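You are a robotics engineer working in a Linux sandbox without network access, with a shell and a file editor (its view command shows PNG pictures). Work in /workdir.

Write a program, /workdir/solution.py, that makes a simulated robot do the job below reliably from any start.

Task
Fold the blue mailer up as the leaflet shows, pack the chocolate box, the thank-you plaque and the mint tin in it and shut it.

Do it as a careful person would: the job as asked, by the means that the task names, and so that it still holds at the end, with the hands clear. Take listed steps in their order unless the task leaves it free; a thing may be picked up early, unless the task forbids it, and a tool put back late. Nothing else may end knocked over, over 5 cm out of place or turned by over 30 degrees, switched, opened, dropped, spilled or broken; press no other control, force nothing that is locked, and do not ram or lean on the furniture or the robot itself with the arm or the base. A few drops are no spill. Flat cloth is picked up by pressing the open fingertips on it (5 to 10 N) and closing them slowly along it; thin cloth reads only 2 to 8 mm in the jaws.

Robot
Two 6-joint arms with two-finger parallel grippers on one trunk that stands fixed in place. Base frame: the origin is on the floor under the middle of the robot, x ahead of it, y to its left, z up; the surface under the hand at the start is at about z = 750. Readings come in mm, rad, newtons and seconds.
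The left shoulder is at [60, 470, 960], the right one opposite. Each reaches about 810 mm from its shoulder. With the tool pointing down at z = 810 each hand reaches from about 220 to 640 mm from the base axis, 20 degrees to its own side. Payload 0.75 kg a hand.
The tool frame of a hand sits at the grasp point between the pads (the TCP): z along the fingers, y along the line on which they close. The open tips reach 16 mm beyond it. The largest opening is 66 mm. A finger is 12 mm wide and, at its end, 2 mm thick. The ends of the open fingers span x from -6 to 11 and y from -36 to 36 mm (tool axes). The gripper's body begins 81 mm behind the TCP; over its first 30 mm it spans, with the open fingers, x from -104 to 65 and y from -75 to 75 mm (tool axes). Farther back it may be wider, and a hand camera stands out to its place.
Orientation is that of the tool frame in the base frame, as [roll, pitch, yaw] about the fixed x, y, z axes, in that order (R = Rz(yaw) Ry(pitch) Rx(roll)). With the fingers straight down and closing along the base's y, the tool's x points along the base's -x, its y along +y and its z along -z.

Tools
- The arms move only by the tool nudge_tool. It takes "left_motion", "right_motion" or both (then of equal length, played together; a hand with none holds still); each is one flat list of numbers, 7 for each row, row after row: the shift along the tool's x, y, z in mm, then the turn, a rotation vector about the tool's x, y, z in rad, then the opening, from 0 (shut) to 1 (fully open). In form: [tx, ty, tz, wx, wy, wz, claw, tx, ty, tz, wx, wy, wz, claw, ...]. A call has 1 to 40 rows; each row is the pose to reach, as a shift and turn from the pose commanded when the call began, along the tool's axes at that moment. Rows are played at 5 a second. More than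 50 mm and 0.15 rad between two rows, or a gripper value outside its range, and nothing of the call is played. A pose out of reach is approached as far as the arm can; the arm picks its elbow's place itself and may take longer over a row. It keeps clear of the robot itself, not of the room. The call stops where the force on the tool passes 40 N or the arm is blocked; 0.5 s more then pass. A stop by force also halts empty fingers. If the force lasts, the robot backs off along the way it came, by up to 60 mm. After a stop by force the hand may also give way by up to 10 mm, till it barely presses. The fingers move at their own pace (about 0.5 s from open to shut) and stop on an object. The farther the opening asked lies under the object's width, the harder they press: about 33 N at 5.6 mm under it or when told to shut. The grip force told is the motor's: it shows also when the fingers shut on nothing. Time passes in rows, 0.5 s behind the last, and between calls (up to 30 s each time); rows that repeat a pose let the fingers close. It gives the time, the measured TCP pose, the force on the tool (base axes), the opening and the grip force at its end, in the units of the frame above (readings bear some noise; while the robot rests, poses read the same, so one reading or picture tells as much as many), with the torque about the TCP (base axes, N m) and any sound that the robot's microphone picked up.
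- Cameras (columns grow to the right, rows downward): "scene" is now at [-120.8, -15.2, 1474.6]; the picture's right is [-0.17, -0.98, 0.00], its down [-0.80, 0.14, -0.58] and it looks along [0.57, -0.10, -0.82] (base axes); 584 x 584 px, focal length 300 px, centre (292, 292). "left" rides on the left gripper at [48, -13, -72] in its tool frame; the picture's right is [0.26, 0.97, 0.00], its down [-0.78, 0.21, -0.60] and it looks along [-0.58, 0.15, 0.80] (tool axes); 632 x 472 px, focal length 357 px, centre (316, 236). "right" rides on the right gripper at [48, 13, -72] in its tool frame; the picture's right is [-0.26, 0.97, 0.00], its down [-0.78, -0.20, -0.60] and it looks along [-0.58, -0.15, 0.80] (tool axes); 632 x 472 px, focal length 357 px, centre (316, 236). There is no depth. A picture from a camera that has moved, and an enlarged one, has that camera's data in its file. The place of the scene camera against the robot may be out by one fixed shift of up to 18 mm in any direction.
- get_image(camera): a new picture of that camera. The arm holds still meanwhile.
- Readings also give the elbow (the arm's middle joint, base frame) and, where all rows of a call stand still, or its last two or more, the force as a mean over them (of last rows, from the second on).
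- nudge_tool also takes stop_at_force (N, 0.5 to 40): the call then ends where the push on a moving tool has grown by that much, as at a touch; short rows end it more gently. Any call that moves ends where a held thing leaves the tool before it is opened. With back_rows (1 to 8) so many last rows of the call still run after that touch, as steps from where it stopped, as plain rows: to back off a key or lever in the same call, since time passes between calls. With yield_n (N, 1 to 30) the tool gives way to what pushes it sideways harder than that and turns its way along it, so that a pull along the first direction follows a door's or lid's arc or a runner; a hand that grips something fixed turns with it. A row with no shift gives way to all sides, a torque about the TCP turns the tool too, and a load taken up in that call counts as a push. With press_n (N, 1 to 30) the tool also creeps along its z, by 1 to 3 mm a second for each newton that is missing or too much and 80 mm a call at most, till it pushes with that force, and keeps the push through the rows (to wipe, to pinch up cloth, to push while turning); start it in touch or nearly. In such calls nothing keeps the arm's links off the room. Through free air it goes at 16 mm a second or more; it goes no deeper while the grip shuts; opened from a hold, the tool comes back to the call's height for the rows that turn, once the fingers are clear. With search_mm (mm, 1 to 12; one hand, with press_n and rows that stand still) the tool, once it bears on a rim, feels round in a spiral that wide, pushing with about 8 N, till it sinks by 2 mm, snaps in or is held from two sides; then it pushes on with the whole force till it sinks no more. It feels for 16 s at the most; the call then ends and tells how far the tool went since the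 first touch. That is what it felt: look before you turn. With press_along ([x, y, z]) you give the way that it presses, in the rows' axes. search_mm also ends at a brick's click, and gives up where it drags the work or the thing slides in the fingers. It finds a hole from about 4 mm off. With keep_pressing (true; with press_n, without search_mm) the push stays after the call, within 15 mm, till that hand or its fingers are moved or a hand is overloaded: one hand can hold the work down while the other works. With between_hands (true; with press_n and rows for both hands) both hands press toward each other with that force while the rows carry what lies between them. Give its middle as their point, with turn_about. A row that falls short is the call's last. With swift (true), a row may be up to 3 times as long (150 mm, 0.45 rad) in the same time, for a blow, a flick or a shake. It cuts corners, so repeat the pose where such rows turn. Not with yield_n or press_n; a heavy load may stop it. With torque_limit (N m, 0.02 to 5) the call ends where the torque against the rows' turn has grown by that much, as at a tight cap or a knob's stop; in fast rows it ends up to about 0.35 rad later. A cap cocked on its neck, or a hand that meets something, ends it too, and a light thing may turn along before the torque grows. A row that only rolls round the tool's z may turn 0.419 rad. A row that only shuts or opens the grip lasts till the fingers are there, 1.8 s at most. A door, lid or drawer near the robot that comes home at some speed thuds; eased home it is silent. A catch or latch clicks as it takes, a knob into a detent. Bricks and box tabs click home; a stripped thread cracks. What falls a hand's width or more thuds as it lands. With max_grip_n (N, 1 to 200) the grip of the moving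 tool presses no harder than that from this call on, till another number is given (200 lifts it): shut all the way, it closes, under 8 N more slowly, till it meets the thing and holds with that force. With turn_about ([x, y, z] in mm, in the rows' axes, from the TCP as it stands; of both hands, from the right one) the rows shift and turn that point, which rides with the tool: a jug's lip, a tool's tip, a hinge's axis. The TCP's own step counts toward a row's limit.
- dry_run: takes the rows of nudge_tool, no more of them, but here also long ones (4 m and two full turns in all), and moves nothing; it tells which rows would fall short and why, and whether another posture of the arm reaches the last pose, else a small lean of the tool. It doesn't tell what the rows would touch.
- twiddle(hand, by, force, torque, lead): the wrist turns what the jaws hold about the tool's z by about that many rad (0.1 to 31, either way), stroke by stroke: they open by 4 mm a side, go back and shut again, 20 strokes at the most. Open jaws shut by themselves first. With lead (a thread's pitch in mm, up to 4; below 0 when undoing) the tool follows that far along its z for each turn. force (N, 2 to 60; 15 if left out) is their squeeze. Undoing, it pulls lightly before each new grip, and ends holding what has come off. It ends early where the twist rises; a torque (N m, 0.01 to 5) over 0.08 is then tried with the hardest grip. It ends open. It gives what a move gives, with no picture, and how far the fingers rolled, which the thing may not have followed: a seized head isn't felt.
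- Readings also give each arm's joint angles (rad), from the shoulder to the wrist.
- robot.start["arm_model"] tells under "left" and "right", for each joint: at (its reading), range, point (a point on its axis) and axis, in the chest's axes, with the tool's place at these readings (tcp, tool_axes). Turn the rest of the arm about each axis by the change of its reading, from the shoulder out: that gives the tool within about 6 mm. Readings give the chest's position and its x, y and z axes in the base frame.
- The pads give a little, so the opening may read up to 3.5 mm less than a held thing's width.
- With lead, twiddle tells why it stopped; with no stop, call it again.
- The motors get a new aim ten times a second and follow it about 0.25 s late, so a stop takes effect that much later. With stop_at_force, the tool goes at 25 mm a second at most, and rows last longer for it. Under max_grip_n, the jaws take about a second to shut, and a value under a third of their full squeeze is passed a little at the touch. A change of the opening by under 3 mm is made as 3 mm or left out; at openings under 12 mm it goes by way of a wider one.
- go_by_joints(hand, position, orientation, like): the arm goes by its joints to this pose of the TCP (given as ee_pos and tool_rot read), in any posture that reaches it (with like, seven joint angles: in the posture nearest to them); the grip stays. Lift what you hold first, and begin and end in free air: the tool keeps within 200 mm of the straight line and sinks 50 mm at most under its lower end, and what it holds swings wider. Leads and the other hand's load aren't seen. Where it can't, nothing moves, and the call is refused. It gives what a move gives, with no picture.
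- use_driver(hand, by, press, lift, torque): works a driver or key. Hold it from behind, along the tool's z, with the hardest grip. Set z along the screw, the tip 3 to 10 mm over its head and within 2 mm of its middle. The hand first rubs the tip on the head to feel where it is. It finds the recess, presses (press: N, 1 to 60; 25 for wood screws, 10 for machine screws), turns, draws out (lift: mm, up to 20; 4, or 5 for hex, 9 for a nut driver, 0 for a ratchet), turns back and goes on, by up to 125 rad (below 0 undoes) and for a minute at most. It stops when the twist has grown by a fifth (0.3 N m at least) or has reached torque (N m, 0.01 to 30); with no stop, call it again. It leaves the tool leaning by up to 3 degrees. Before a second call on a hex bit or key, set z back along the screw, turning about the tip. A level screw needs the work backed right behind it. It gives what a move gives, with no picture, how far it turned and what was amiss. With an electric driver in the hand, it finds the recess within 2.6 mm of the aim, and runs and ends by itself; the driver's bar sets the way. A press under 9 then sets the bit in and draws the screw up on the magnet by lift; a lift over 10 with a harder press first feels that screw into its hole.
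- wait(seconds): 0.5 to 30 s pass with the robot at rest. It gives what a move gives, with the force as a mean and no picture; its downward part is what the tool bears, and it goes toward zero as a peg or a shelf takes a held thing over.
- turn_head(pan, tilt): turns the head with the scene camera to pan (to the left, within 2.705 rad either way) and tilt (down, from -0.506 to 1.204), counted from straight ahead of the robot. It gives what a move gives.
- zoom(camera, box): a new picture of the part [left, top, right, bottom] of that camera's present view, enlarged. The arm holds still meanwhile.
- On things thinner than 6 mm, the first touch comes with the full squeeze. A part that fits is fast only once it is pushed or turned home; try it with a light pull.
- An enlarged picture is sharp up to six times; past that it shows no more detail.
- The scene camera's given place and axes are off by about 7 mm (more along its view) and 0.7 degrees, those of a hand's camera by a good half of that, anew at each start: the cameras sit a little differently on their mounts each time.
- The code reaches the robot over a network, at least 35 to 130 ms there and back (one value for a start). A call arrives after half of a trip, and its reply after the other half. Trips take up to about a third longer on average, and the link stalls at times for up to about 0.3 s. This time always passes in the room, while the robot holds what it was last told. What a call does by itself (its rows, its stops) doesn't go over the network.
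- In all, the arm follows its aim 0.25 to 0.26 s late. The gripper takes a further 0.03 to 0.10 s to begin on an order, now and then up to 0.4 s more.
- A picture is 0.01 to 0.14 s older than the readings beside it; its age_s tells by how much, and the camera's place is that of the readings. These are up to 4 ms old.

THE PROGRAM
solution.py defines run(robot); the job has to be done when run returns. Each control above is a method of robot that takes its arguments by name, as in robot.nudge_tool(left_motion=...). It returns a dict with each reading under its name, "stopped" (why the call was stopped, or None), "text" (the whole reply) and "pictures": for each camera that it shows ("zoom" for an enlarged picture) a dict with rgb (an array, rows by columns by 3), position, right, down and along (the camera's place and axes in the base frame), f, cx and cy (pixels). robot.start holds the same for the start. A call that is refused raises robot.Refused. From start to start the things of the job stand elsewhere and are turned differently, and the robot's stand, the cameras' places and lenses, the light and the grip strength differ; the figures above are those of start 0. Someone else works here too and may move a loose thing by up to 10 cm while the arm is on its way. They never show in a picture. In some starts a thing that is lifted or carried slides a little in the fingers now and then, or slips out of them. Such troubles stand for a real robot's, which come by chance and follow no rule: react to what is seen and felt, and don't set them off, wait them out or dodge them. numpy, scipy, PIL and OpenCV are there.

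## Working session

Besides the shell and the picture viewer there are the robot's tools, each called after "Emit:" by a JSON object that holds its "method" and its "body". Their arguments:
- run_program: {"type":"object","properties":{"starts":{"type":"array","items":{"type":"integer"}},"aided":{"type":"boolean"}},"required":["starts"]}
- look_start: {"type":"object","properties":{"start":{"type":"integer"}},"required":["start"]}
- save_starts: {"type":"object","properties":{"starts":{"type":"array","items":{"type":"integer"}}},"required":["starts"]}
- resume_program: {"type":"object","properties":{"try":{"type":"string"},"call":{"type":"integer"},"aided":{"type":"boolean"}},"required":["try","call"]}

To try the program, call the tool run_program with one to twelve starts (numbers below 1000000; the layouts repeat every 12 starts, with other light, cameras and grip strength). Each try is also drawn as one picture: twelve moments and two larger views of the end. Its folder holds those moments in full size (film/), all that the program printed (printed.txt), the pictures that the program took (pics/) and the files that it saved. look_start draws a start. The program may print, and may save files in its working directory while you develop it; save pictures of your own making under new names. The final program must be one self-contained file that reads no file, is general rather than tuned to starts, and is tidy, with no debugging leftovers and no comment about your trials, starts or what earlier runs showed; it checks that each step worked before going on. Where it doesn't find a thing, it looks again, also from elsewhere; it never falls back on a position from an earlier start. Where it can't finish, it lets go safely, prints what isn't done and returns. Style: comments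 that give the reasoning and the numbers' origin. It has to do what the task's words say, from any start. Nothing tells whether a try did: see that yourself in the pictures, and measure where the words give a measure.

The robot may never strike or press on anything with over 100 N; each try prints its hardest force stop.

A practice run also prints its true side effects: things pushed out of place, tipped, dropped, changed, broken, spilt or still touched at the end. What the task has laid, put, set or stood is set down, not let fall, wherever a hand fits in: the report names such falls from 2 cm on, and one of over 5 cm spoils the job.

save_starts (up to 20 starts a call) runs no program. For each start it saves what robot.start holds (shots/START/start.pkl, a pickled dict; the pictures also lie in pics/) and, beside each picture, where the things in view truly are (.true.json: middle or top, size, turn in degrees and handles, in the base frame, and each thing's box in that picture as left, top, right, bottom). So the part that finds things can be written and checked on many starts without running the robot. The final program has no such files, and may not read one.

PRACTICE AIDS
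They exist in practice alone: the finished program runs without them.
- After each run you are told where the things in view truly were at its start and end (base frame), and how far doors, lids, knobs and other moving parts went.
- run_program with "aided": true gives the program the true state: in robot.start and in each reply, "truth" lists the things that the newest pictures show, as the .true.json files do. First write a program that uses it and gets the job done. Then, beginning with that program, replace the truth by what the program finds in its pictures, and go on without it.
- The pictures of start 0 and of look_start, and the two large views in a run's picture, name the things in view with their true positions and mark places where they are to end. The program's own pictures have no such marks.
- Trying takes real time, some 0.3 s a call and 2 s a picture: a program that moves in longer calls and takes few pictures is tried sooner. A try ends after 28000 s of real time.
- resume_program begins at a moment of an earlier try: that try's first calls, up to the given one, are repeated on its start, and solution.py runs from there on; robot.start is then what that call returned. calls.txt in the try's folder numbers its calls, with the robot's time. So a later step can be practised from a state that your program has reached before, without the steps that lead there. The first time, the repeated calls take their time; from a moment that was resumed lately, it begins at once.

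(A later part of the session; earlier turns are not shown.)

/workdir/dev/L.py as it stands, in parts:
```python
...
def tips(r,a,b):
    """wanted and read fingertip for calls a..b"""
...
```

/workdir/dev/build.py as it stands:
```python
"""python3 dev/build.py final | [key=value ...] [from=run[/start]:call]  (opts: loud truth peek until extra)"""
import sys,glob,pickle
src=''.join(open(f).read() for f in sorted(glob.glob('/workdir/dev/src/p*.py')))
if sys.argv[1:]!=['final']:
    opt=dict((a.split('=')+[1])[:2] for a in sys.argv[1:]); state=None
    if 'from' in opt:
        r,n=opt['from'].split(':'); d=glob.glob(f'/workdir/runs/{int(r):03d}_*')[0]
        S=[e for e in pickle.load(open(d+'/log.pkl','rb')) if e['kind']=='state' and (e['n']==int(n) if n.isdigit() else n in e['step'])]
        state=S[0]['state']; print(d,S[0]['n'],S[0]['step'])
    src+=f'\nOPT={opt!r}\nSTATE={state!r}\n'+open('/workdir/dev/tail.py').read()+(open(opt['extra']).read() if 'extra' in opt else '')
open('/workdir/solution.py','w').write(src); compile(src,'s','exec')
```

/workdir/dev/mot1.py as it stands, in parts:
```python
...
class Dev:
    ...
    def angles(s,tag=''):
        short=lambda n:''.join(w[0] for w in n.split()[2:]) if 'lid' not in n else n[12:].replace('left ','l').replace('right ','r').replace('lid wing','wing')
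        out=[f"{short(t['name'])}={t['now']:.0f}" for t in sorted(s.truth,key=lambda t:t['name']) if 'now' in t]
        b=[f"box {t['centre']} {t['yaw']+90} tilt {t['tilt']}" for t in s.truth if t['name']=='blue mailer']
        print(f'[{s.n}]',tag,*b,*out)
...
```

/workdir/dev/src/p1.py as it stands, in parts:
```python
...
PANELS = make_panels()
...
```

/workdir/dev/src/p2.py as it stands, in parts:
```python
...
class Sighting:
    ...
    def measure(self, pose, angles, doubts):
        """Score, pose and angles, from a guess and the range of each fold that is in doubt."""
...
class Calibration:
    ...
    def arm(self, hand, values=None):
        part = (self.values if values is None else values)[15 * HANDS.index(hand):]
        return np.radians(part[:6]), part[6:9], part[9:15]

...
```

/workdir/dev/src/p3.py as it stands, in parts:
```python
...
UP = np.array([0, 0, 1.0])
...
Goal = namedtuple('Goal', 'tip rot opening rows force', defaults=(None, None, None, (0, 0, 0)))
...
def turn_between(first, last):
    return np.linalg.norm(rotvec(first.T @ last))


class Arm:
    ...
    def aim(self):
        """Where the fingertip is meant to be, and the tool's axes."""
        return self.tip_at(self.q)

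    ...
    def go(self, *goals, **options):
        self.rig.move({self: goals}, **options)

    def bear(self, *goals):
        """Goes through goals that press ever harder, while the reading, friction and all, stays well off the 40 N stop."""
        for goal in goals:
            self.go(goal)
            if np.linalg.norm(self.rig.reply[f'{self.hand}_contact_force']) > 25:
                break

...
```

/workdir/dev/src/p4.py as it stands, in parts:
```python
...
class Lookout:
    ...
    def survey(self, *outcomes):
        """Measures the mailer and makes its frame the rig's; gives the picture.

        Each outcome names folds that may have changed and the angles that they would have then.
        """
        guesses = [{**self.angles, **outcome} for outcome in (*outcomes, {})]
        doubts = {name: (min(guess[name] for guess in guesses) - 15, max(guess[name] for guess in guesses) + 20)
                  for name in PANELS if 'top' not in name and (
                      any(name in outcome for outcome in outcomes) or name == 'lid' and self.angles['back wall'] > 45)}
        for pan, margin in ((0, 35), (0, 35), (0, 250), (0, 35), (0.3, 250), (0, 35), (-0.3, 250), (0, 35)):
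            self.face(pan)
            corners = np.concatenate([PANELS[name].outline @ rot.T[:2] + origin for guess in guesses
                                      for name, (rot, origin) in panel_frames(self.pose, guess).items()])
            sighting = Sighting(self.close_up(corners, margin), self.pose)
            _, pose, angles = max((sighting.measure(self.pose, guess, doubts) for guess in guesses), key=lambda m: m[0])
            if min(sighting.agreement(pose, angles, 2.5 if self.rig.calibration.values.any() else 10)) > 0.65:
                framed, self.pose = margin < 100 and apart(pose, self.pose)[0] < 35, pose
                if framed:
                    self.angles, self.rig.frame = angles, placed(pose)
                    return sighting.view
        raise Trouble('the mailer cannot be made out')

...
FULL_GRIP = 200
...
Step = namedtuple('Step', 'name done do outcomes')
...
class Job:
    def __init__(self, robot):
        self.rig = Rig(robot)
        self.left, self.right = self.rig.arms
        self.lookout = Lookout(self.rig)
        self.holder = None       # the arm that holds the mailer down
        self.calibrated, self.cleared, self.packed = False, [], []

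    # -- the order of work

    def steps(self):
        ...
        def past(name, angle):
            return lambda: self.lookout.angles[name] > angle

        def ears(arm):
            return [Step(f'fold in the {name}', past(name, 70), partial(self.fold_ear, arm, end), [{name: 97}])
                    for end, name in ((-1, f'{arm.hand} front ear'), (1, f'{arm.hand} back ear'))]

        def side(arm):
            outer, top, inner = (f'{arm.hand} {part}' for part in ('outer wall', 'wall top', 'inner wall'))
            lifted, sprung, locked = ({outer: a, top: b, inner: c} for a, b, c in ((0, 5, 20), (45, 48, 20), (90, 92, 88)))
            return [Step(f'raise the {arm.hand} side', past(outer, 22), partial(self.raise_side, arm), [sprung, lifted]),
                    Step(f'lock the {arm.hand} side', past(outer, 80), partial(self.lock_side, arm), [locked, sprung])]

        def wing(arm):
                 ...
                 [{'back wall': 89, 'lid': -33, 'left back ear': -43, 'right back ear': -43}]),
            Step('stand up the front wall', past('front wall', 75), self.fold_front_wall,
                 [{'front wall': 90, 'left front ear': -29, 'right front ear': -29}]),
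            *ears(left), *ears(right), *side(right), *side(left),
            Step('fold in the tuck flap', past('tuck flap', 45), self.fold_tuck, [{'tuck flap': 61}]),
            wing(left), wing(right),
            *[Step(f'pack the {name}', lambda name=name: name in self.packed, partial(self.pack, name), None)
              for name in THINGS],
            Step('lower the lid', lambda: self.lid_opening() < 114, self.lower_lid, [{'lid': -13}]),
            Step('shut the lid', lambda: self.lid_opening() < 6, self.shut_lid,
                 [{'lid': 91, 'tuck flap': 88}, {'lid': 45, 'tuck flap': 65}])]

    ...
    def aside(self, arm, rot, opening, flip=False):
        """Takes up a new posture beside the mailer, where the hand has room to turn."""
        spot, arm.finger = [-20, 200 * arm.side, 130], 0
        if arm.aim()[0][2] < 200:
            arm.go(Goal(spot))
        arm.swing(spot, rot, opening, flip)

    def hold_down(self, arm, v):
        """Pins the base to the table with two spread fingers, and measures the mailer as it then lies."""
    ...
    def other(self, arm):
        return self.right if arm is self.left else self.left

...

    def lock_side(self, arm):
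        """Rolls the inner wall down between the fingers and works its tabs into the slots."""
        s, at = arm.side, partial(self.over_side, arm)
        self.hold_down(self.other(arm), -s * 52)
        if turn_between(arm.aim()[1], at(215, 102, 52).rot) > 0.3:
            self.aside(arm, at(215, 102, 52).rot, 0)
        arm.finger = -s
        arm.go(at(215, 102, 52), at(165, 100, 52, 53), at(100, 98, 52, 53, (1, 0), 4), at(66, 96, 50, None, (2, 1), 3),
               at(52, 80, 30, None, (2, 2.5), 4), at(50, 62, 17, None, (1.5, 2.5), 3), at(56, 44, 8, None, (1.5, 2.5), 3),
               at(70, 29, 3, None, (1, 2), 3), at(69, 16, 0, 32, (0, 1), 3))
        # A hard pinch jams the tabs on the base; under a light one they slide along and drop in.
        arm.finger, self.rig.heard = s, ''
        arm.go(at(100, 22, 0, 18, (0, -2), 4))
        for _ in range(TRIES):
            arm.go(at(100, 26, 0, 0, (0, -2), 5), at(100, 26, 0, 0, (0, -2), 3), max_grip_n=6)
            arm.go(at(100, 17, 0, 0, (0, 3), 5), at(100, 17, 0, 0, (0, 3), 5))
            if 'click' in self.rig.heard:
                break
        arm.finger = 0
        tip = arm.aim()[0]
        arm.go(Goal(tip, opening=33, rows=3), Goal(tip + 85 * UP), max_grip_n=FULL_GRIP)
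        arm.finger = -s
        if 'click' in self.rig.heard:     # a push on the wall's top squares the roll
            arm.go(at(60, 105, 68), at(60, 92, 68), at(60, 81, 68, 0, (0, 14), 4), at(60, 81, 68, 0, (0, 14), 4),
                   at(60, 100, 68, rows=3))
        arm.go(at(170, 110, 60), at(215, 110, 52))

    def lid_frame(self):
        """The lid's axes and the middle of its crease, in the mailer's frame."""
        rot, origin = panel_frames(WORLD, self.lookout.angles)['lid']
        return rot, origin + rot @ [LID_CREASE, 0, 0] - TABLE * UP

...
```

Emit:
{"method": "resume_program", "body": {"try": "062_start3", "call": 151, "aided": true}}

```text
start 3: the program ran to its end; ended at 325 s after 15 calls; force stops 2, the hardest at 43 N; side effects: gift box right dust is still touched; picture: runs/064_start3/film.png
truly, at the start (base frame, mm): blue mailer middle [313.0, -18.0, 751.0], turned -123.0 degrees; chocolate box middle [460.0, 370.0, 758.0], turned -89.0 degrees; blue mailer inside top [316.0, -20.0, 753.0], turned -123.0 degrees; thank-you plaque middle [322.0, -264.0, 758.0], turned -87.0 degrees; mint tin middle [516.0, -340.0, 758.0], turned -76.0 degrees; blue mailer left outer wall middle [387.0, 96.0, 751.0], turned to -0.0 degrees (shut 90.0, open 0.0); blue mailer left front ear middle [300.0, 133.0, 751.0], turned to -0.0 degrees (shut 90.0, open 0.0); blue mailer left wall top middle [409.0, 130.0, 751.0], turned to 0.0 degrees (shut 90.0, open 0.0); blue mailer left inner wall middle [431.0, 164.0, 751.0], turned to 0.0 degrees (shut 90.0, open 0.0); blue mailer front wall middle [234.0, 33.0, 751.0], turned to -0.0 degrees (shut 90.0, open 0.0); blue mailer left back ear middle [456.0, 33.0, 751.0], turned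 to 0.0 degrees (shut 90.0, open 0.0); blue mailer back wall middle [392.0, -69.0, 751.0], turned to -0.0 degrees (shut 90.0, open 0.0); blue mailer left lid wing middle [531.0, -23.0, 751.0], turned to 0.0 degrees (shut 90.0, open 0.0); blue mailer right back ear middle [325.0, -169.0, 751.0], turned to 0.0 degrees (shut 90.0, open 0.0); blue mailer lid middle [469.0, -119.0, 751.0], turned to -0.0 degrees (shut 90.0, open 0.0); blue mailer right outer wall middle [239.0, -132.0, 751.0], turned to -0.0 degrees (shut 90.0, open 0.0)
truly, at the end (base frame, mm): blue mailer middle [389.0, -61.0, 787.0], turned -129.0 degrees; chocolate box middle [459.0, 474.0, 758.0], turned -90.0 degrees; blue mailer inside top [392.0, -63.0, 789.0], turned -129.0 degrees; thank-you plaque middle [324.0, -478.0, 758.0], turned -89.0 degrees; mint tin middle [514.0, -482.0, 758.0], turned -90.0 degrees; blue mailer right lid wing middle [455.0, -245.0, 878.0], turned to 19.9 degrees (shut 90.0, open 0.0); blue mailer front wall middle [315.0, -4.0, 772.0], turned to 1.8 degrees (shut 90.0, open 0.0); blue mailer left front ear middle [391.0, 88.0, 757.0], turned to 3.0 degrees (shut 90.0, open 0.0); blue mailer right back ear middle [385.0, -206.0, 830.0], turned to 0.1 degrees (shut 90.0, open 0.0); blue mailer left outer wall middle [473.0, 44.0, 769.0], turned to 1.4 degrees (shut 90.0, open 0.0); blue mailer left wall top middle [498.0, 76.0, 765.0], turned to 1.7 degrees (shut 90.0, open 0.0); blue mailer lid middle [529.0, -161.0, 854.0], turned to -1.4 degrees (shut 90.0, open 0.0); blue mailer back wall middle [461.0, -114.0, 814.0], turned to 16.8 degrees (shut 90.0, open 0.0); blue mailer right outer wall middle [304.0, -166.0, 806.0], turned to -0.3 degrees (shut 90.0,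 open 0.0); blue mailer right wall top middle [279.0, -197.0, 811.0], turned to 1.0 degrees (shut 90.0, open 0.0); blue mailer left back ear middle [534.0, -20.0, 797.0], turned to 0.9 degrees (shut 90.0, open 0.0)
truly, parts that move: blue mailer left outer wall turns from 90 (shut) to 0 (open) degrees: -0 at the start, -0 to 7.5 on the way, 1.4 at the end; blue mailer left front ear turns from 90 (shut) to 0 (open) degrees: -0 at the start, -0 to 10.2 on the way, 3 at the end; blue mailer left wall top turns from 90 (shut) to 0 (open) degrees: 0 at the start, 0 to 3.4 on the way, 1.7 at the end; blue mailer left inner wall turns from 90 (shut) to 0 (open) degrees: 0 at the start, 0 to 3.2 on the way, 3.2 at the end; blue mailer front wall turns from 90 (shut) to 0 (open) degrees: -0 at the start, -0 to 3.2 on the way, 1.8 at the end; blue mailer left back ear turns from 90 (shut) to 0 (open) degrees: 0 at the start, 0 to 3.3 on the way, 0.9 at the end; blue mailer back wall turns from 90 (shut) to 0 (open) degrees: -0 at the start, -0 to 37.5 on the way, 16.8 at the end; blue mailer left lid wing turns from 90 (shut) to 0 (open) degrees: 0 at the start, 0 to 0 on the way, 0 at the end
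test: stopped in row 7 (right hand): the force on the tool passed its limit at 40 N (the readings are from after the stop); the commanded pose is now the measured one
```

```bash
cd /workdir && cut -c1-250 runs/064_start3/dev.txt; head -3 runs/062_start3/calls.txt; tail -2 runs/062_start3/calls.txt
```

```text
261 TEST t=307
262     before [390.9 -17.6   3.2] rw=21 rbe=0 lfe=1 row=-0 lid=0 lbe=0 fw=1 bw=3 rfe=0 l[-39.6  33.7  51.3] miss[-39.1 -20.   48.3] w0.0 r[ 152.2 -130.3   44.7] miss[146.   82.2 -65.3] w65.9
263     stopped in row 7 (right hand): the force on the tool passed its limit 
263   TROUBLE stopped in row 7 (right hand): the force on the tool passed its limit at 40 N (the reading [('test', 1710), ('go', 757)]
265     left hand out of reach, approached as far as the arm can row 13 (row 13: joint 6 at its end (1 is at the shoulder); short by 4.0 mm and 0.105 rad) 
265 TEST t=315
266     before [351.  -62.1 -29.5] liw=3 lfe=10 lwt=3 low=7 bw=7 l[-20.9  40.   21. ] miss[   3.  -161.2 -109. ] w56.2 r[   9.7 -215.8  120.8] miss[ 3.5 -3.3 10.8] w2.0
268     over [349.2  56.1 -22.7] rw=9 riw=0 rwt=0 lid=-11 bw=37 l[-2.7 53.  20.2] miss[  21.3 -148.3 -109.8] w56.9 r[ 21.6 -85.5  95. ] miss[ 21.6 -25.5   3. ] w3.9
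270     3 [349.3  73.9 -27.9] rw=14 bw=29 l[-8.2 49.6 20.3] miss[  15.8 -151.7 -109.7] w56.6 r[ 12.4 -78.6  78.6] miss[ 12.4 -18.6  -2.4] w2.7
272     8 [350.1  85.3 -31.8] rw=17 lid=-8 bw=25 l[-11.2  47.3  20.2] miss[  12.8 -154.  -109.8] w56.2 r[  2.9 -73.6  70.2] miss[  2.9 -13.6 -10.8] w2.0
274     14 [348.3  86.3 -31.9] rw=19 row=5 low=1 lid=-5 lbe=1 bw=22 l[-15.1  43.7  20. ] miss[   8.8 -157.5 -110. ] w56.2 r[ -1.6 -74.6  61.3] miss[ -1.6 -14.6 -19.7] w2.0
276     after [387.6 -58.2 -38.6] lfe=3 row=-0 lwt=2 lid=-1 bw=17 l[-16.1  37.6  23. ] miss[   7.9 -163.7 -107. ] w56.2 r[   2.9 -216.7  119.3] miss[ 2.9 -1.7  9.3] w2.0
1 0.8 s go_by_joints
2 6.2 s nudge_tool
3 7.1 s go_by_joints
519 1018.4 s nudge_tool
520 1024.1 s nudge_tool
```

Emit:
{"method": "resume_program", "body": {"try": "062_start3", "call": 261, "aided": true}}

```text
start 3: the program ran to its end; ended at 590 s after 11 calls; force stops 0; side effects: gift box is still touched; gift box lid is still touched; picture: runs/065_start3/film.png
truly, at the start (base frame, mm): blue mailer middle [313.0, -18.0, 751.0], turned -123.0 degrees; chocolate box middle [460.0, 370.0, 758.0], turned -89.0 degrees; blue mailer inside top [316.0, -20.0, 753.0], turned -123.0 degrees; thank-you plaque middle [322.0, -264.0, 758.0], turned -87.0 degrees; mint tin middle [516.0, -340.0, 758.0], turned -76.0 degrees; blue mailer left outer wall middle [387.0, 96.0, 751.0], turned to -0.0 degrees (shut 90.0, open 0.0); blue mailer left front ear middle [300.0, 133.0, 751.0], turned to -0.0 degrees (shut 90.0, open 0.0); blue mailer left wall top middle [409.0, 130.0, 751.0], turned to 0.0 degrees (shut 90.0, open 0.0); blue mailer left inner wall middle [431.0, 164.0, 751.0], turned to 0.0 degrees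 (shut 90.0, open 0.0); blue mailer front wall middle [234.0, 33.0, 751.0], turned to -0.0 degrees (shut 90.0, open 0.0); blue mailer left back ear middle [456.0, 33.0, 751.0], turned to 0.0 degrees (shut 90.0, open 0.0); blue mailer back wall middle [392.0, -69.0, 751.0], turned to -0.0 degrees (shut 90.0, open 0.0); blue mailer left lid wing middle [531.0, -23.0, 751.0], turned to 0.0 degrees (shut 90.0, open 0.0); blue mailer right back ear middle [325.0, -169.0, 751.0], turned to 0.0 degrees (shut 90.0, open 0.0); blue mailer lid middle [469.0, -119.0, 751.0], turned to -0.0 degrees (shut 90.0, open 0.0); blue mailer right outer wall middle [239.0, -132.0, 751.0], turned to -0.0 degrees (shut 90.0, open 0.0)
truly, at the end (base frame, mm): blue mailer middle [397.0, -20.0, 751.0], turned -85.0 degrees; chocolate box middle [459.0, 474.0, 758.0], turned -90.0 degrees; blue mailer inside top [401.0, -19.0, 753.0], turned -85.0 degrees; thank-you plaque middle [324.0, -478.0, 758.0], turned -89.0 degrees; mint tin middle [514.0, -482.0, 758.0], turned -90.0 degrees; blue mailer left front ear middle [357.0, 71.0, 788.0], turned to 93.3 degrees (shut 90.0, open 0.0); blue mailer left back ear middle [422.0, 76.0, 789.0], turned to 93.1 degrees (shut 90.0, open 0.0); blue mailer left outer wall middle [386.0, 116.0, 752.0], turned to 0.6 degrees (shut 90.0, open 0.0); blue mailer front wall middle [340.0, -25.0, 789.0], turned to 88.0 degrees (shut 90.0, open 0.0); blue mailer back wall middle [456.0, -15.0, 789.0], turned to 87.0 degrees (shut 90.0, open 0.0); blue mailer left wall top middle [382.0, 157.0, 752.0], turned to 0.2 degrees (shut 90.0, open 0.0); blue mailer right wall top middle [405.0, -115.0, 827.0], turned to 83.1 degrees (shut 90.0, open 0.0); blue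 mailer right lid wing middle [497.0, -126.0, 872.0], turned to 11.6 degrees (shut 90.0, open 0.0); blue mailer left lid wing middle [482.0, 103.0, 869.0], turned to 0.2 degrees (shut 90.0, open 0.0); blue mailer lid middle [492.0, -12.0, 869.0], turned to -36.0 degrees (shut 90.0, open 0.0); blue mailer right inner wall middle [405.0, -111.0, 790.0], turned to 96.3 degrees (shut 90.0, open 0.0)
truly, parts that move: blue mailer left outer wall turns from 90 (shut) to 0 (open) degrees: -0 at the start, -0 to 0.9 on the way, 0.6 at the end; blue mailer left front ear turns from 90 (shut) to 0 (open) degrees: -0 at the start, -38.7 to 172 on the way, 93.3 at the end; blue mailer left wall top turns from 90 (shut) to 0 (open) degrees: 0 at the start, 0 to 0.2 on the way, 0.2 at the end; blue mailer left inner wall turns from 90 (shut) to 0 (open) degrees: 0 at the start, 0 to 0.2 on the way, 0.1 at the end; blue mailer front wall turns from 90 (shut) to 0 (open) degrees: -0 at the start, -0 to 149.8 on the way, 88 at the end; blue mailer left back ear turns from 90 (shut) to 0 (open) degrees: 0 at the start, -74 to 172 on the way, 93.1 at the end; blue mailer back wall turns from 90 (shut) to 0 (open) degrees: -0 at the start, -0 to 160 on the way, 87 at the end; blue mailer left lid wing turns from 90 (shut) to 0 (open) degrees: 0 at the start, 0 to 0.3 on the way, 0.2 at the end
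```

```bash
cd /workdir && cut -c1-250 runs/065_start3/dev.txt
```

```text
261 TEST t=580
262     before [395.9 -17.3   5. ] l[-0.3 56.7  2.6] miss[ 0.2  3.  -0.4] w56.6 r[   9.2 -211.1  118.6] miss[3.  1.4 8.6] w0.0
264     over [395.9 -17.4   5.1] rbe=90 row=90 rfe=90 l[-0.3 56.8  2.6] miss[ 0.2  3.1 -0.4] w56.6 r[  1.1 -58.1 100.8] miss[1.1 1.9 8.8] w0.0
266     3 [395.9 -17.4   5.1] l[-0.3 56.7  2.6] miss[ 0.2  3.  -0.4] w56.6 r[ -1.5 -58.4  83.3] miss[-1.5  1.6  2.3] w0.0
267     heard: click, click 
268     8 [395.9 -17.4   5.1] riw=99 rwt=81 l[-0.3 56.7  2.6] miss[ 0.2  3.  -0.4] w56.2 r[ -1.7 -59.5  79.3] miss[-1.7  0.5 -1.7] w0.0
270     14 [395.9 -17.4   5.1] riw=96 rwt=83 fw=88 bw=87 l[-0.3 56.6  2.6] miss[ 0.2  2.9 -0.4] w56.2 r[ -2.  -59.5  78.3] miss[-2.   0.5 -2.7] w0.0
272     after [395.9 -17.3   5. ] l[-0.3 56.7  2.6] miss[ 0.2  3.  -0.4] w56.2 r[   3.  -212.6  120.2] miss[ 3.   2.4 10.2] w0.0
```

```bash
cd /workdir && cat > dev/ed.py <<'E'
p1,p2,p3,p4=(f'/workdir/dev/src/p{k}.py' for k in (1,2,3,4))
def sub(f,a,b):
    s=open(f).read(); assert s.count(a)==1,(a,s.count(a)); open(f,'w').write(s.replace(a,b))
def cut(f,a,z,b):
    """replace from a up to (not including) z"""
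    s=open(f).read(); assert s.count(a)==1,(a,s.count(a)); i=s.index(a); j=s.index(z,i+1); open(f,'w').write(s[:i]+b+s[j:])
E
python3 - <<'E'
exec(open('/workdir/dev/ed.py').read())
cut(p4,"    def lock_side(self, arm):","    def lid_frame(self):",'''    def roll_side(self, arm):
        """Rolls the inner wall down between the fingers, over the ears."""
        at = partial(self.over_side, arm)
        self.hold_down(self.other(arm), -arm.side * 52)
        if turn_between(arm.aim()[1], at(215, 102, 52).rot) > 0.3:
            self.aside(arm, at(215, 102, 52).rot, 0)
        arm.finger, self.rig.heard, self.pressed = -arm.side, '', 0
        arm.go(at(215, 102, 52), at(165, 100, 52, 53), at(100, 98, 52, 53, (1, 0), 4), at(66, 96, 50, None, (2, 1), 3),
               at(52, 80, 30, None, (2, 2.5), 4), at(50, 62, 17, None, (1.5, 2.5), 3), at(56, 44, 8, None, (1.5, 2.5), 3),
               at(70, 29, 3, None, (1, 2), 3), at(69, 16, 0, 32, (0, 1), 3))
        self.pinch_side(arm)

    def pinch_side(self, arm):
        """Works the tabs into the slots. A hard pinch jams them on the base; under a light one they slide along."""
        at = partial(self.over_side, arm)
        arm.finger = arm.side
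        arm.go(at(100, 22, 0, 18, (0, -2), 4))
        for _ in range(3):
            arm.go(at(100, 26, 0, 0, (0, -2), 5), at(100, 26, 0, 0, (0, -2), 3), max_grip_n=6)
            arm.go(at(100, 17, 0, 0, (0, 3), 5), at(100, 17, 0, 0, (0, 3), 5))
            if 'click' in self.rig.heard:
                break
        arm.finger = 0
        tip = arm.aim()[0]
        arm.go(Goal(tip, opening=33, rows=3), Goal(tip + 85 * UP), max_grip_n=FULL_GRIP)
        arm.finger = -arm.side
        arm.go(at(170, 110, 40), at(215, 110, 52))

    def press_side(self, arm):
        """A push on the wall's top clicks the tabs home and squares the roll. If one has not, they are pinched anew."""
        at = partial(self.over_side, arm)
        self.hold_down(self.other(arm), -arm.side * 52)
        if self.pressed:
            arm.finger = 0
            arm.go(at(130, 110, 0, 33), at(94, 100, 0, 33), at(94, 25, 0, 33))
            self.pinch_side(arm)
        arm.finger = -arm.side
        arm.go(at(170, 110, 60), at(60, 105, 68), at(60, 92, 68))
        arm.bear(*[at(60, 81, 68, 0, (0, down), 4) for down in (8, 12, 16)])
        arm.go(at(60, 100, 68, rows=3), at(170, 110, 60), at(215, 110, 52))
        self.pressed += 1

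''')
sub(p4,"""                    Step(f'lock the {arm.hand} side', past(outer, 80), partial(self.lock_side, arm), [locked, sprung])]
""","""                    Step(f'roll in the {arm.hand} side', past(outer, 80), partial(self.roll_side, arm), [locked, sprung]),
                    Step(f'click the {arm.hand} side home', lambda: self.pressed and 'click' in self.rig.heard,
                         partial(self.press_side, arm), [locked])]
""")
sub(p4,"""        self.calibrated, self.cleared, self.packed = False, [], []
""","""        self.calibrated, self.cleared, self.packed = False, [], []
        self.pressed = 0         # how often the side that was rolled last has been pressed
""")
sub(p4,"self.lower_lid, [{'lid': -13}]),","self.lower_lid, [{'lid': -13}, {'lid': 15}]),")
cut(p4,"        guesses = [{**self.angles, **outcome}","        for pan, margin in",'''        guesses = [{**self.angles, **outcome} for outcome in (*outcomes, {})]
        changed = [name for name in PANELS if 'top' not in name and (
            any(name in outcome for outcome in outcomes) or name == 'lid' and self.angles['back wall'] > 45)]

        def doubts(guess):     # an inner wall may be hidden, so it stays near its guess
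            ends = {name: [g[name] for g in ([guess] if 'inner' in name else guesses)] for name in changed}
            return {name: (min(angles) - 15, max(angles) + 20) for name, angles in ends.items()}

''')
sub(p4,"sighting.measure(self.pose, guess, doubts)","sighting.measure(self.pose, guess, doubts(guess))")
E
grep -n "lock_side\|def dry\|Step" dev/dry2.py | head; python3 dev/dry2.py 2>&1 | tail -12; python3 dev/build.py from=62:398
```

```text
15:def dry(k,off,verbose=False):
0 [15.8  0.   8.9] undone [] 347 calls 3379.0 rows 103 pics
1 [ 7.9 13.7  8.9] undone [] 347 calls 3382.0 rows 103 pics
2 [-7.9 13.7  8.9] undone [] 348 calls 3339.0 rows 103 pics
3 [-15.8   0.    8.9] undone [] 347 calls 3366.0 rows 103 pics
4 [ -7.9 -13.7   8.9] undone [] 347 calls 3357.0 rows 103 pics
5 [  7.9 -13.7   8.9] undone [] 346 calls 3364.0 rows 103 pics
6 [13.7  7.9 -3.9] undone [] 346 calls 3362.0 rows 103 pics
7 [ 0.  15.8 -3.9] undone [] 347 calls 3356.0 rows 103 pics
8 [-13.7   7.9  -3.9] undone [] 348 calls 3352.0 rows 103 pics
9 [-13.7  -7.9  -3.9] undone [] 346 calls 3352.0 rows 103 pics
10 [ -0.  -15.8  -3.9] undone [] 347 calls 3364.0 rows 103 pics
11 [13.7 -7.9 -3.9] undone [] 345 calls 3334.0 rows 103 pics
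/workdir/runs/062_start3 398 lower the lid
```

Emit:
{"method": "resume_program", "body": {"try": "062_start3", "call": 398, "aided": true}}

```text
start 3: the program ran to its end; ended at 1172 s after 184 calls; force stops 0; side effects: none; picture: runs/066_start3/film.png
truly, at the start (base frame, mm): blue mailer middle [313.0, -18.0, 751.0], turned -123.0 degrees; chocolate box middle [460.0, 370.0, 758.0], turned -89.0 degrees; blue mailer inside top [316.0, -20.0, 753.0], turned -123.0 degrees; thank-you plaque middle [322.0, -264.0, 758.0], turned -87.0 degrees; mint tin middle [516.0, -340.0, 758.0], turned -76.0 degrees; blue mailer left outer wall middle [387.0, 96.0, 751.0], turned to -0.0 degrees (shut 90.0, open 0.0); blue mailer left front ear middle [300.0, 133.0, 751.0], turned to -0.0 degrees (shut 90.0, open 0.0); blue mailer left wall top middle [409.0, 130.0, 751.0], turned to 0.0 degrees (shut 90.0, open 0.0); blue mailer left inner wall middle [431.0, 164.0, 751.0], turned to 0.0 degrees (shut 90.0, open 0.0); blue mailer front wall middle [234.0, 33.0, 751.0], turned to -0.0 degrees (shut 90.0, open 0.0); blue mailer left back ear middle [456.0, 33.0, 751.0], turned to 0.0 degrees (shut 90.0, open 0.0); blue mailer back wall middle [392.0, -69.0, 751.0], turned to -0.0 degrees (shut 90.0, open 0.0); blue mailer left lid wing middle [531.0, -23.0, 751.0], turned to 0.0 degrees (shut 90.0, open 0.0); blue mailer right back ear middle [325.0, -169.0, 751.0], turned to 0.0 degrees (shut 90.0, open 0.0); blue mailer lid middle [469.0, -119.0, 751.0], turned to -0.0 degrees (shut 90.0, open 0.0); blue mailer right outer wall middle [239.0, -132.0, 751.0], turned to -0.0 degrees (shut 90.0, open 0.0)
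truly, at the end (base frame, mm): blue mailer middle [382.0, -322.0, 751.0], turned -122.0 degrees; chocolate box middle [492.0, 201.0, 758.0], turned 66.0 degrees; blue mailer inside top [386.0, -324.0, 753.0], turned -122.0 degrees; blue mailer right lid wing middle [336.0, -391.0, 842.0], turned to 98.0 degrees (shut 90.0, open 0.0); blue mailer right wall top middle [332.0, -403.0, 827.0], turned to 88.1 degrees (shut 90.0, open 0.0); blue mailer tuck flap middle [333.0, -291.0, 887.0], turned to 61.7 degrees (shut 90.0, open 0.0); blue mailer lid middle [395.0, -330.0, 863.0], turned to 48.5 degrees (shut 90.0, open 0.0); blue mailer right outer wall middle [330.0, -405.0, 789.0], turned to 89.6 degrees (shut 90.0, open 0.0); blue mailer right front ear middle [305.0, -386.0, 788.0], turned to 89.5 degrees (shut 90.0, open 0.0); blue mailer front wall middle [334.0, -292.0, 789.0], turned to 89.6 degrees (shut 90.0, open 0.0); blue mailer back wall middle [430.0, -351.0, 789.0], turned to 90.2 degrees (shut 90.0, open 0.0); blue mailer left lid wing middle [426.0, -246.0, 841.0], turned to 89.1 degrees (shut 90.0, open 0.0); blue mailer left wall top middle [432.0, -241.0, 826.0], turned to 90.9 degrees (shut 90.0, open 0.0); blue mailer left inner wall middle [430.0, -244.0, 789.0], turned to 88.5 degrees (shut 90.0, open 0.0); blue mailer left front ear middle [406.0, -224.0, 788.0], turned to 89.5 degrees (shut 90.0, open 0.0); blue mailer left outer wall middle [434.0, -238.0, 789.0], turned to 89.6 degrees (shut 90.0, open 0.0)
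truly, parts that move: blue mailer left outer wall turns from 90 (shut) to 0 (open) degrees: -0 at the start, -0 to 90.6 on the way, 89.6 at the end; blue mailer left front ear turns from 90 (shut) to 0 (open) degrees: -0 at the start, -0 to 93.5 on the way, 89.5 at the end; blue mailer left wall top turns from 90 (shut) to 0 (open) degrees: 0 at the start, -0.7 to 91.3 on the way, 90.9 at the end; blue mailer left inner wall turns from 90 (shut) to 0 (open) degrees: 0 at the start, -2 to 109.9 on the way, 88.5 at the end; blue mailer front wall turns from 90 (shut) to 0 (open) degrees: -0 at the start, -0 to 89.6 on the way, 89.6 at the end; blue mailer left back ear turns from 90 (shut) to 0 (open) degrees: 0 at the start, 0 to 93.2 on the way, 89.5 at the end; blue mailer back wall turns from 90 (shut) to 0 (open) degrees: -0 at the start, -0 to 91 on the way, 90.2 at the end; blue mailer left lid wing turns from 90 (shut) to 0 (open) degrees: 0 at the start, -7.8 to 172 on the way, 89.1 at the end
lower the lid: stopped in row 4 (left hand): the arm was blocked (hand on something outside); the commanded pose is now the measured one
shut the lid: the mailer cannot be made out
shut the lid: the mailer cannot be made out
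shut the lid: the mailer cannot be made out
shut the lid: the mailer cannot be made out
shut the lid: the mailer cannot be made out
shut the lid: the mailer cannot be made out
shut the lid: the mailer cannot be made out
Not done: shut the lid.
```

```bash
cd /workdir && cut -c1-250 runs/066_start3/dev.txt | head -30
```

```text
398 CLICK THE RIGHT SIDE HOME t=878
401   at [396.5 -16.2   5.1] err [-1.   0.4 -0.2] 3 looks
404   at [396.5 -14.2   5.2] err [-0.9  2.3 -0. ] 
411   at [402.1 -17.4   5.5] err [-0.6  0.4 -0.4] 
413     heard: click, click 
416   at [401.7 -17.5   5.5] err [-1.   0.3 -0.4] lid=-35/-39 row=89/90 rwt=94/89 riw=67 
416 LOWER THE LID t=903
417   at [401.7 -17.6   5.5] err [-1.1  0.2 -0.5] 
420     right hand out of reach, approached as far as the arm can row 7 (row 7: the arm would meet the other arm; short by 15.0 mm and 0.0 rad) 
421     right hand out of reach, approached as far as the arm can row 1 (row 1: the arm would meet the other arm; short by 21.0 mm and 0.035 rad) 
423     right hand out of reach, approached as far as the arm can row 1 (row 1: the arm would meet the other arm; short by 37.0 mm and 0.035 rad) 
424   at [401.8 -17.    5.2] err [-1.   0.4 -0.7] 
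425     right hand out of reach, approached as far as the arm can row 1 (row 1: the arm would meet the other arm; short by 21.0 mm and 0.017 rad) 
427     stopped in row 4 (left hand): the arm was blocked (hand on something o
427   TROUBLE stopped in row 4 (left hand): the arm was blocked (hand on something outside); the command [('lower_lid', 1560), ('bring_home', 1184)]
430   at [405.4 -17.4   6.6] err [-0.8 -0.5 -0.4] lid=-32 
430 LOWER THE LID t=926
431   at [405.3 -17.4   6.6] err [-0.9 -0.5 -0.4] 
438   at [389.2 -16.4  -0.4] err [-1.4  4.3  0.2] 
447   at [387.  -21.3  -1.6] err [-1.1 -0.4 -0.1] lid=9/5 
447 SHUT THE LID t=964
448   at [386.9 -21.3  -1.5] err [-1.2 -0.5 -0. ] 
482 SURVEY FAILED
482   TROUBLE the mailer cannot be made out [('survey', 1652), ('survey', 938)]
482 SHUT THE LID t=1048
498 SURVEY FAILED
498   TROUBLE the mailer cannot be made out [('shut_lid', 1581), ('bring_home', 1175)]
514 SURVEY FAILED
514   TROUBLE the mailer cannot be made out [('survey', 1652), ('survey', 938)]
514 SHUT THE LID t=1084
```

View /workdir/runs/066_start3/film.png

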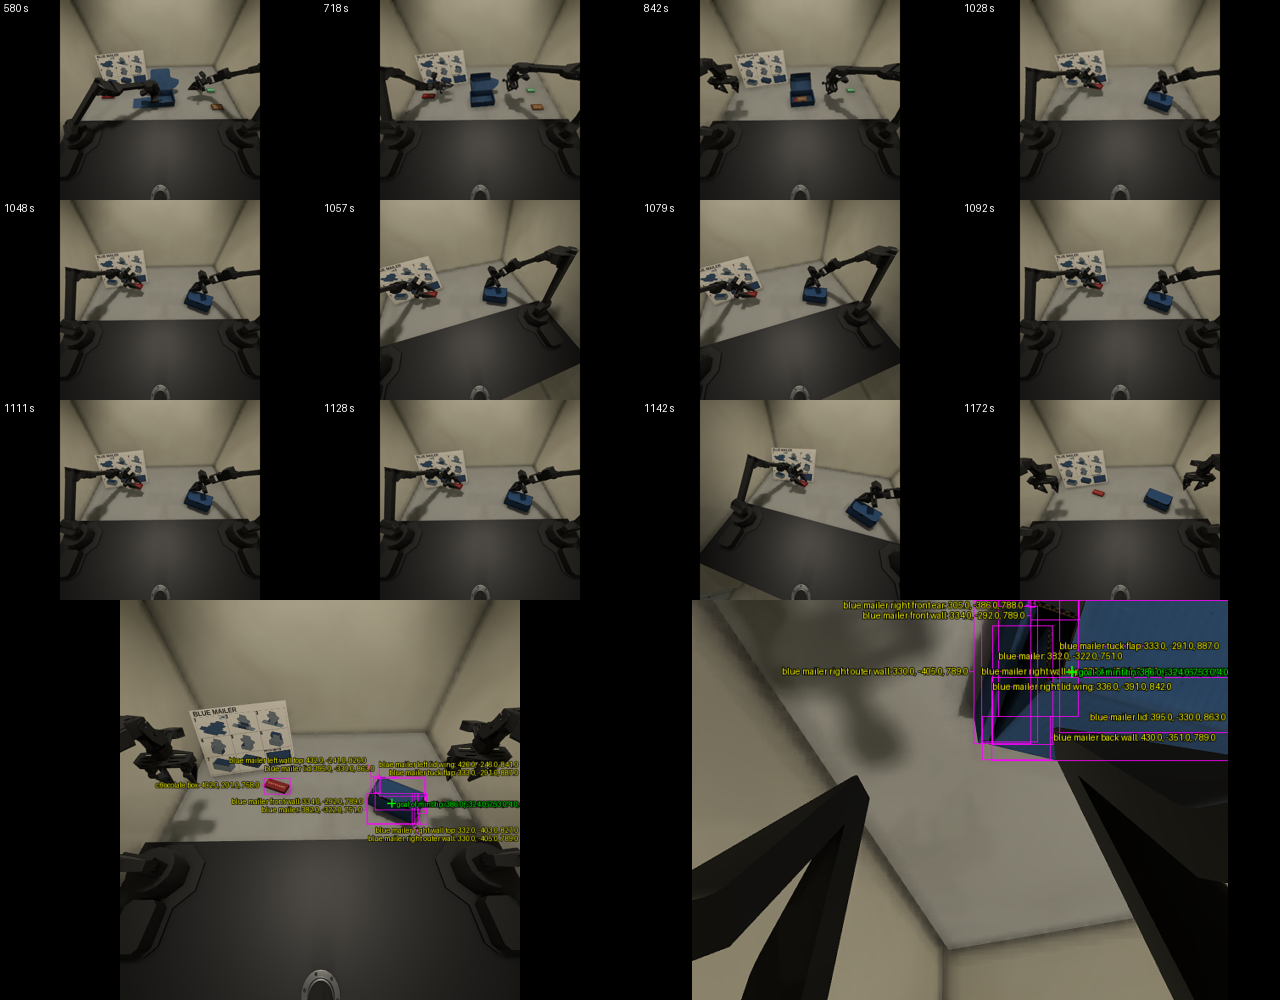

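```bash
cd /workdir && python3 -c "
exec(open('/workdir/dev/L.py').read())
tips(66,430,467)"
```

```text
432 l [-23. 203. 130.] miss [-1.  -0.1  5.1] [-1.4 -0.1  0.8] F [0. 0. 0.] w 20 49.1
432 r [ -20. -200.  130.] miss [-0.4 -3.3  9.9] [ 1.6 -0.8 -1.7] F [0. 0. 0.] w 40 40.2
433 r [ -20. -200.  130.] miss [ 0.2 -3.1  9.9] [ 1.6 -0.8 -1.9] F [0. 0. 0.] w 40 40.2
434 r [-56. -20. 104.] miss [ 2.6 -1.9 12. ] [ 1.4 -1.1 -1.4] F [0. 0. 0.] w 40 40.2
435 r [-56. -20.  59.] miss [ 1.7 -1.2 -0.2] [ 0.3  0.3 -0.6] F [0. 0. 0.] w 0 2.3
436 r [-56. -20.  59.] miss [ 4.4 -1.5  0.5] [ 0.2 -0.1 -0.6] F [0. 0. 0.] w 0 2.3
437 r [ -20. -200.  130.] miss [-0.6  1.   4.4] [ 0.9  0.4 -0.5] F [0. 0. 0.] w 40 39.8
439 r [ -20. -200.  130.] miss [-0.3 -1.   2.3] [ 0.8  0.4 -0.5] F [0. 0. 0.] w 40 39.8
440 r [ -20. -200.  130.] miss [-0.5 -2.7  8.3] [ 1.4 -0.3 -1.3] F [0. 0. 0.] w 0 0.0
443 r [-28. -50. 167.] miss [ 6.1 -1.1 11.5] [ 0.6 -1.3 -0.9] F [ 0.  0. -1.] w 0 0.0
444 l [-32. 197. 130.] miss [-0.9  0.3  7.3] [-1.6 -0.4  0.7] F [0. 0. 0.] w 20 49.1
444 r [-28. -50. 167.] miss [ 5.7 -1.3 11.4] [ 0.6 -1.3 -1. ] F [ 0.  0. -1.] w 0 0.0
449 l [-20. 200. 130.] miss [-0.7  0.   3.1] [-1.2  0.1  0.9] F [0. 0. 0.] w 20 49.1
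450 l [136. 264. 111.] miss [-3.1  1.   0.4] [-0.7  0.4  0.4] F [0. 0. 0.] w 0 49.1
452 l [-20. 200. 130.] miss [-2.6  0.  -5. ] [ 0.5  0.5 -0.3] F [0. 0. 0.] w 0 49.1
453 l [ 80. 170.  60.] miss [-3.9 -0.6 -3.6] [ 0.4  0.9 -0.5] F [0. 0. 0.] w 0 49.1
454 r [ -20. -200.  130.] miss [ 0.9 -3.  13. ] [ 1.6 -1.3 -1.5] F [0. 0. 0.] w 0 0.0
457 r [ -0.  50. 190.] miss [ 5.2 -5.3  2.8] [-0.2 -0.7 -0.6] F [-0.  0. -2.] w 60 59.7
458 l [70. 34. 37.] miss [-0.4  3.8 -6. ] [0.6 0.7 0.3] F [0. 0. 0.] w 0 49.1
459 l [60. 34. 37.] miss [-0.   2.7 -5.4] [0.3 0.2 0.2] F [0. 0. 0.] w 0 49.1
460 r [-40.  50. 102.] miss [22.5 -6.1 11.6] [ 1.2 -0.7 -3.4] F [ 3.  0. -1.] w 63 60.8
461 r [ 2. 50. 81.] miss [ 6.2 -4.8  0.8] [ 0.  -0.4 -1. ] F [ 0.  0. -5.] w 66 64.7
462 l [ 85. 190. 110.] miss [-0.5 -0.1 -2.4] [ 0.2 -0.1 -0.1] F [0. 0. 0.] w 0 49.1
462 r [  2.  50. 114.] miss [ 7.2 -0.6  9.2] [ 0.7 -0.5 -0.7] F [0. 0. 0.] w 66 64.7
463 r [-30.   0.  82.] miss [ 0.1 -3.6 -4.1] [-0.6 -0.6  0.3] F [ 0.  0. -7.] w 0 0.0
464 l [ 85. 190. 110.] miss [-1.3  1.  -0.3] [ 0.4 -0.1 -0.2] F [0. 0. 0.] w 0 49.1
464 r [-30.   0.  82.] miss [ 0.1 -4.9 -6.4] [-0.9 -0.8  0.2] F [ 0.  0. -7.] w 0 0.0
465 r [   0. -200.  140.] miss [ 1.2 -0.4  9.5] [ 1.7 -0.6 -0.9] F [0. 0. 0.] w 0 0.0
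466 l [ 85. 190. 110.] miss [-1.4  0.8  0.9] [ 0.3 -0.3 -0.1] F [0. 0. 0.] w 0 49.1
466 r [   0. -200.  140.] miss [-0.1 -0.7  9.9] [ 1.7 -0.6 -0.8] F [0. 0. 0.] w 0 0.0
```

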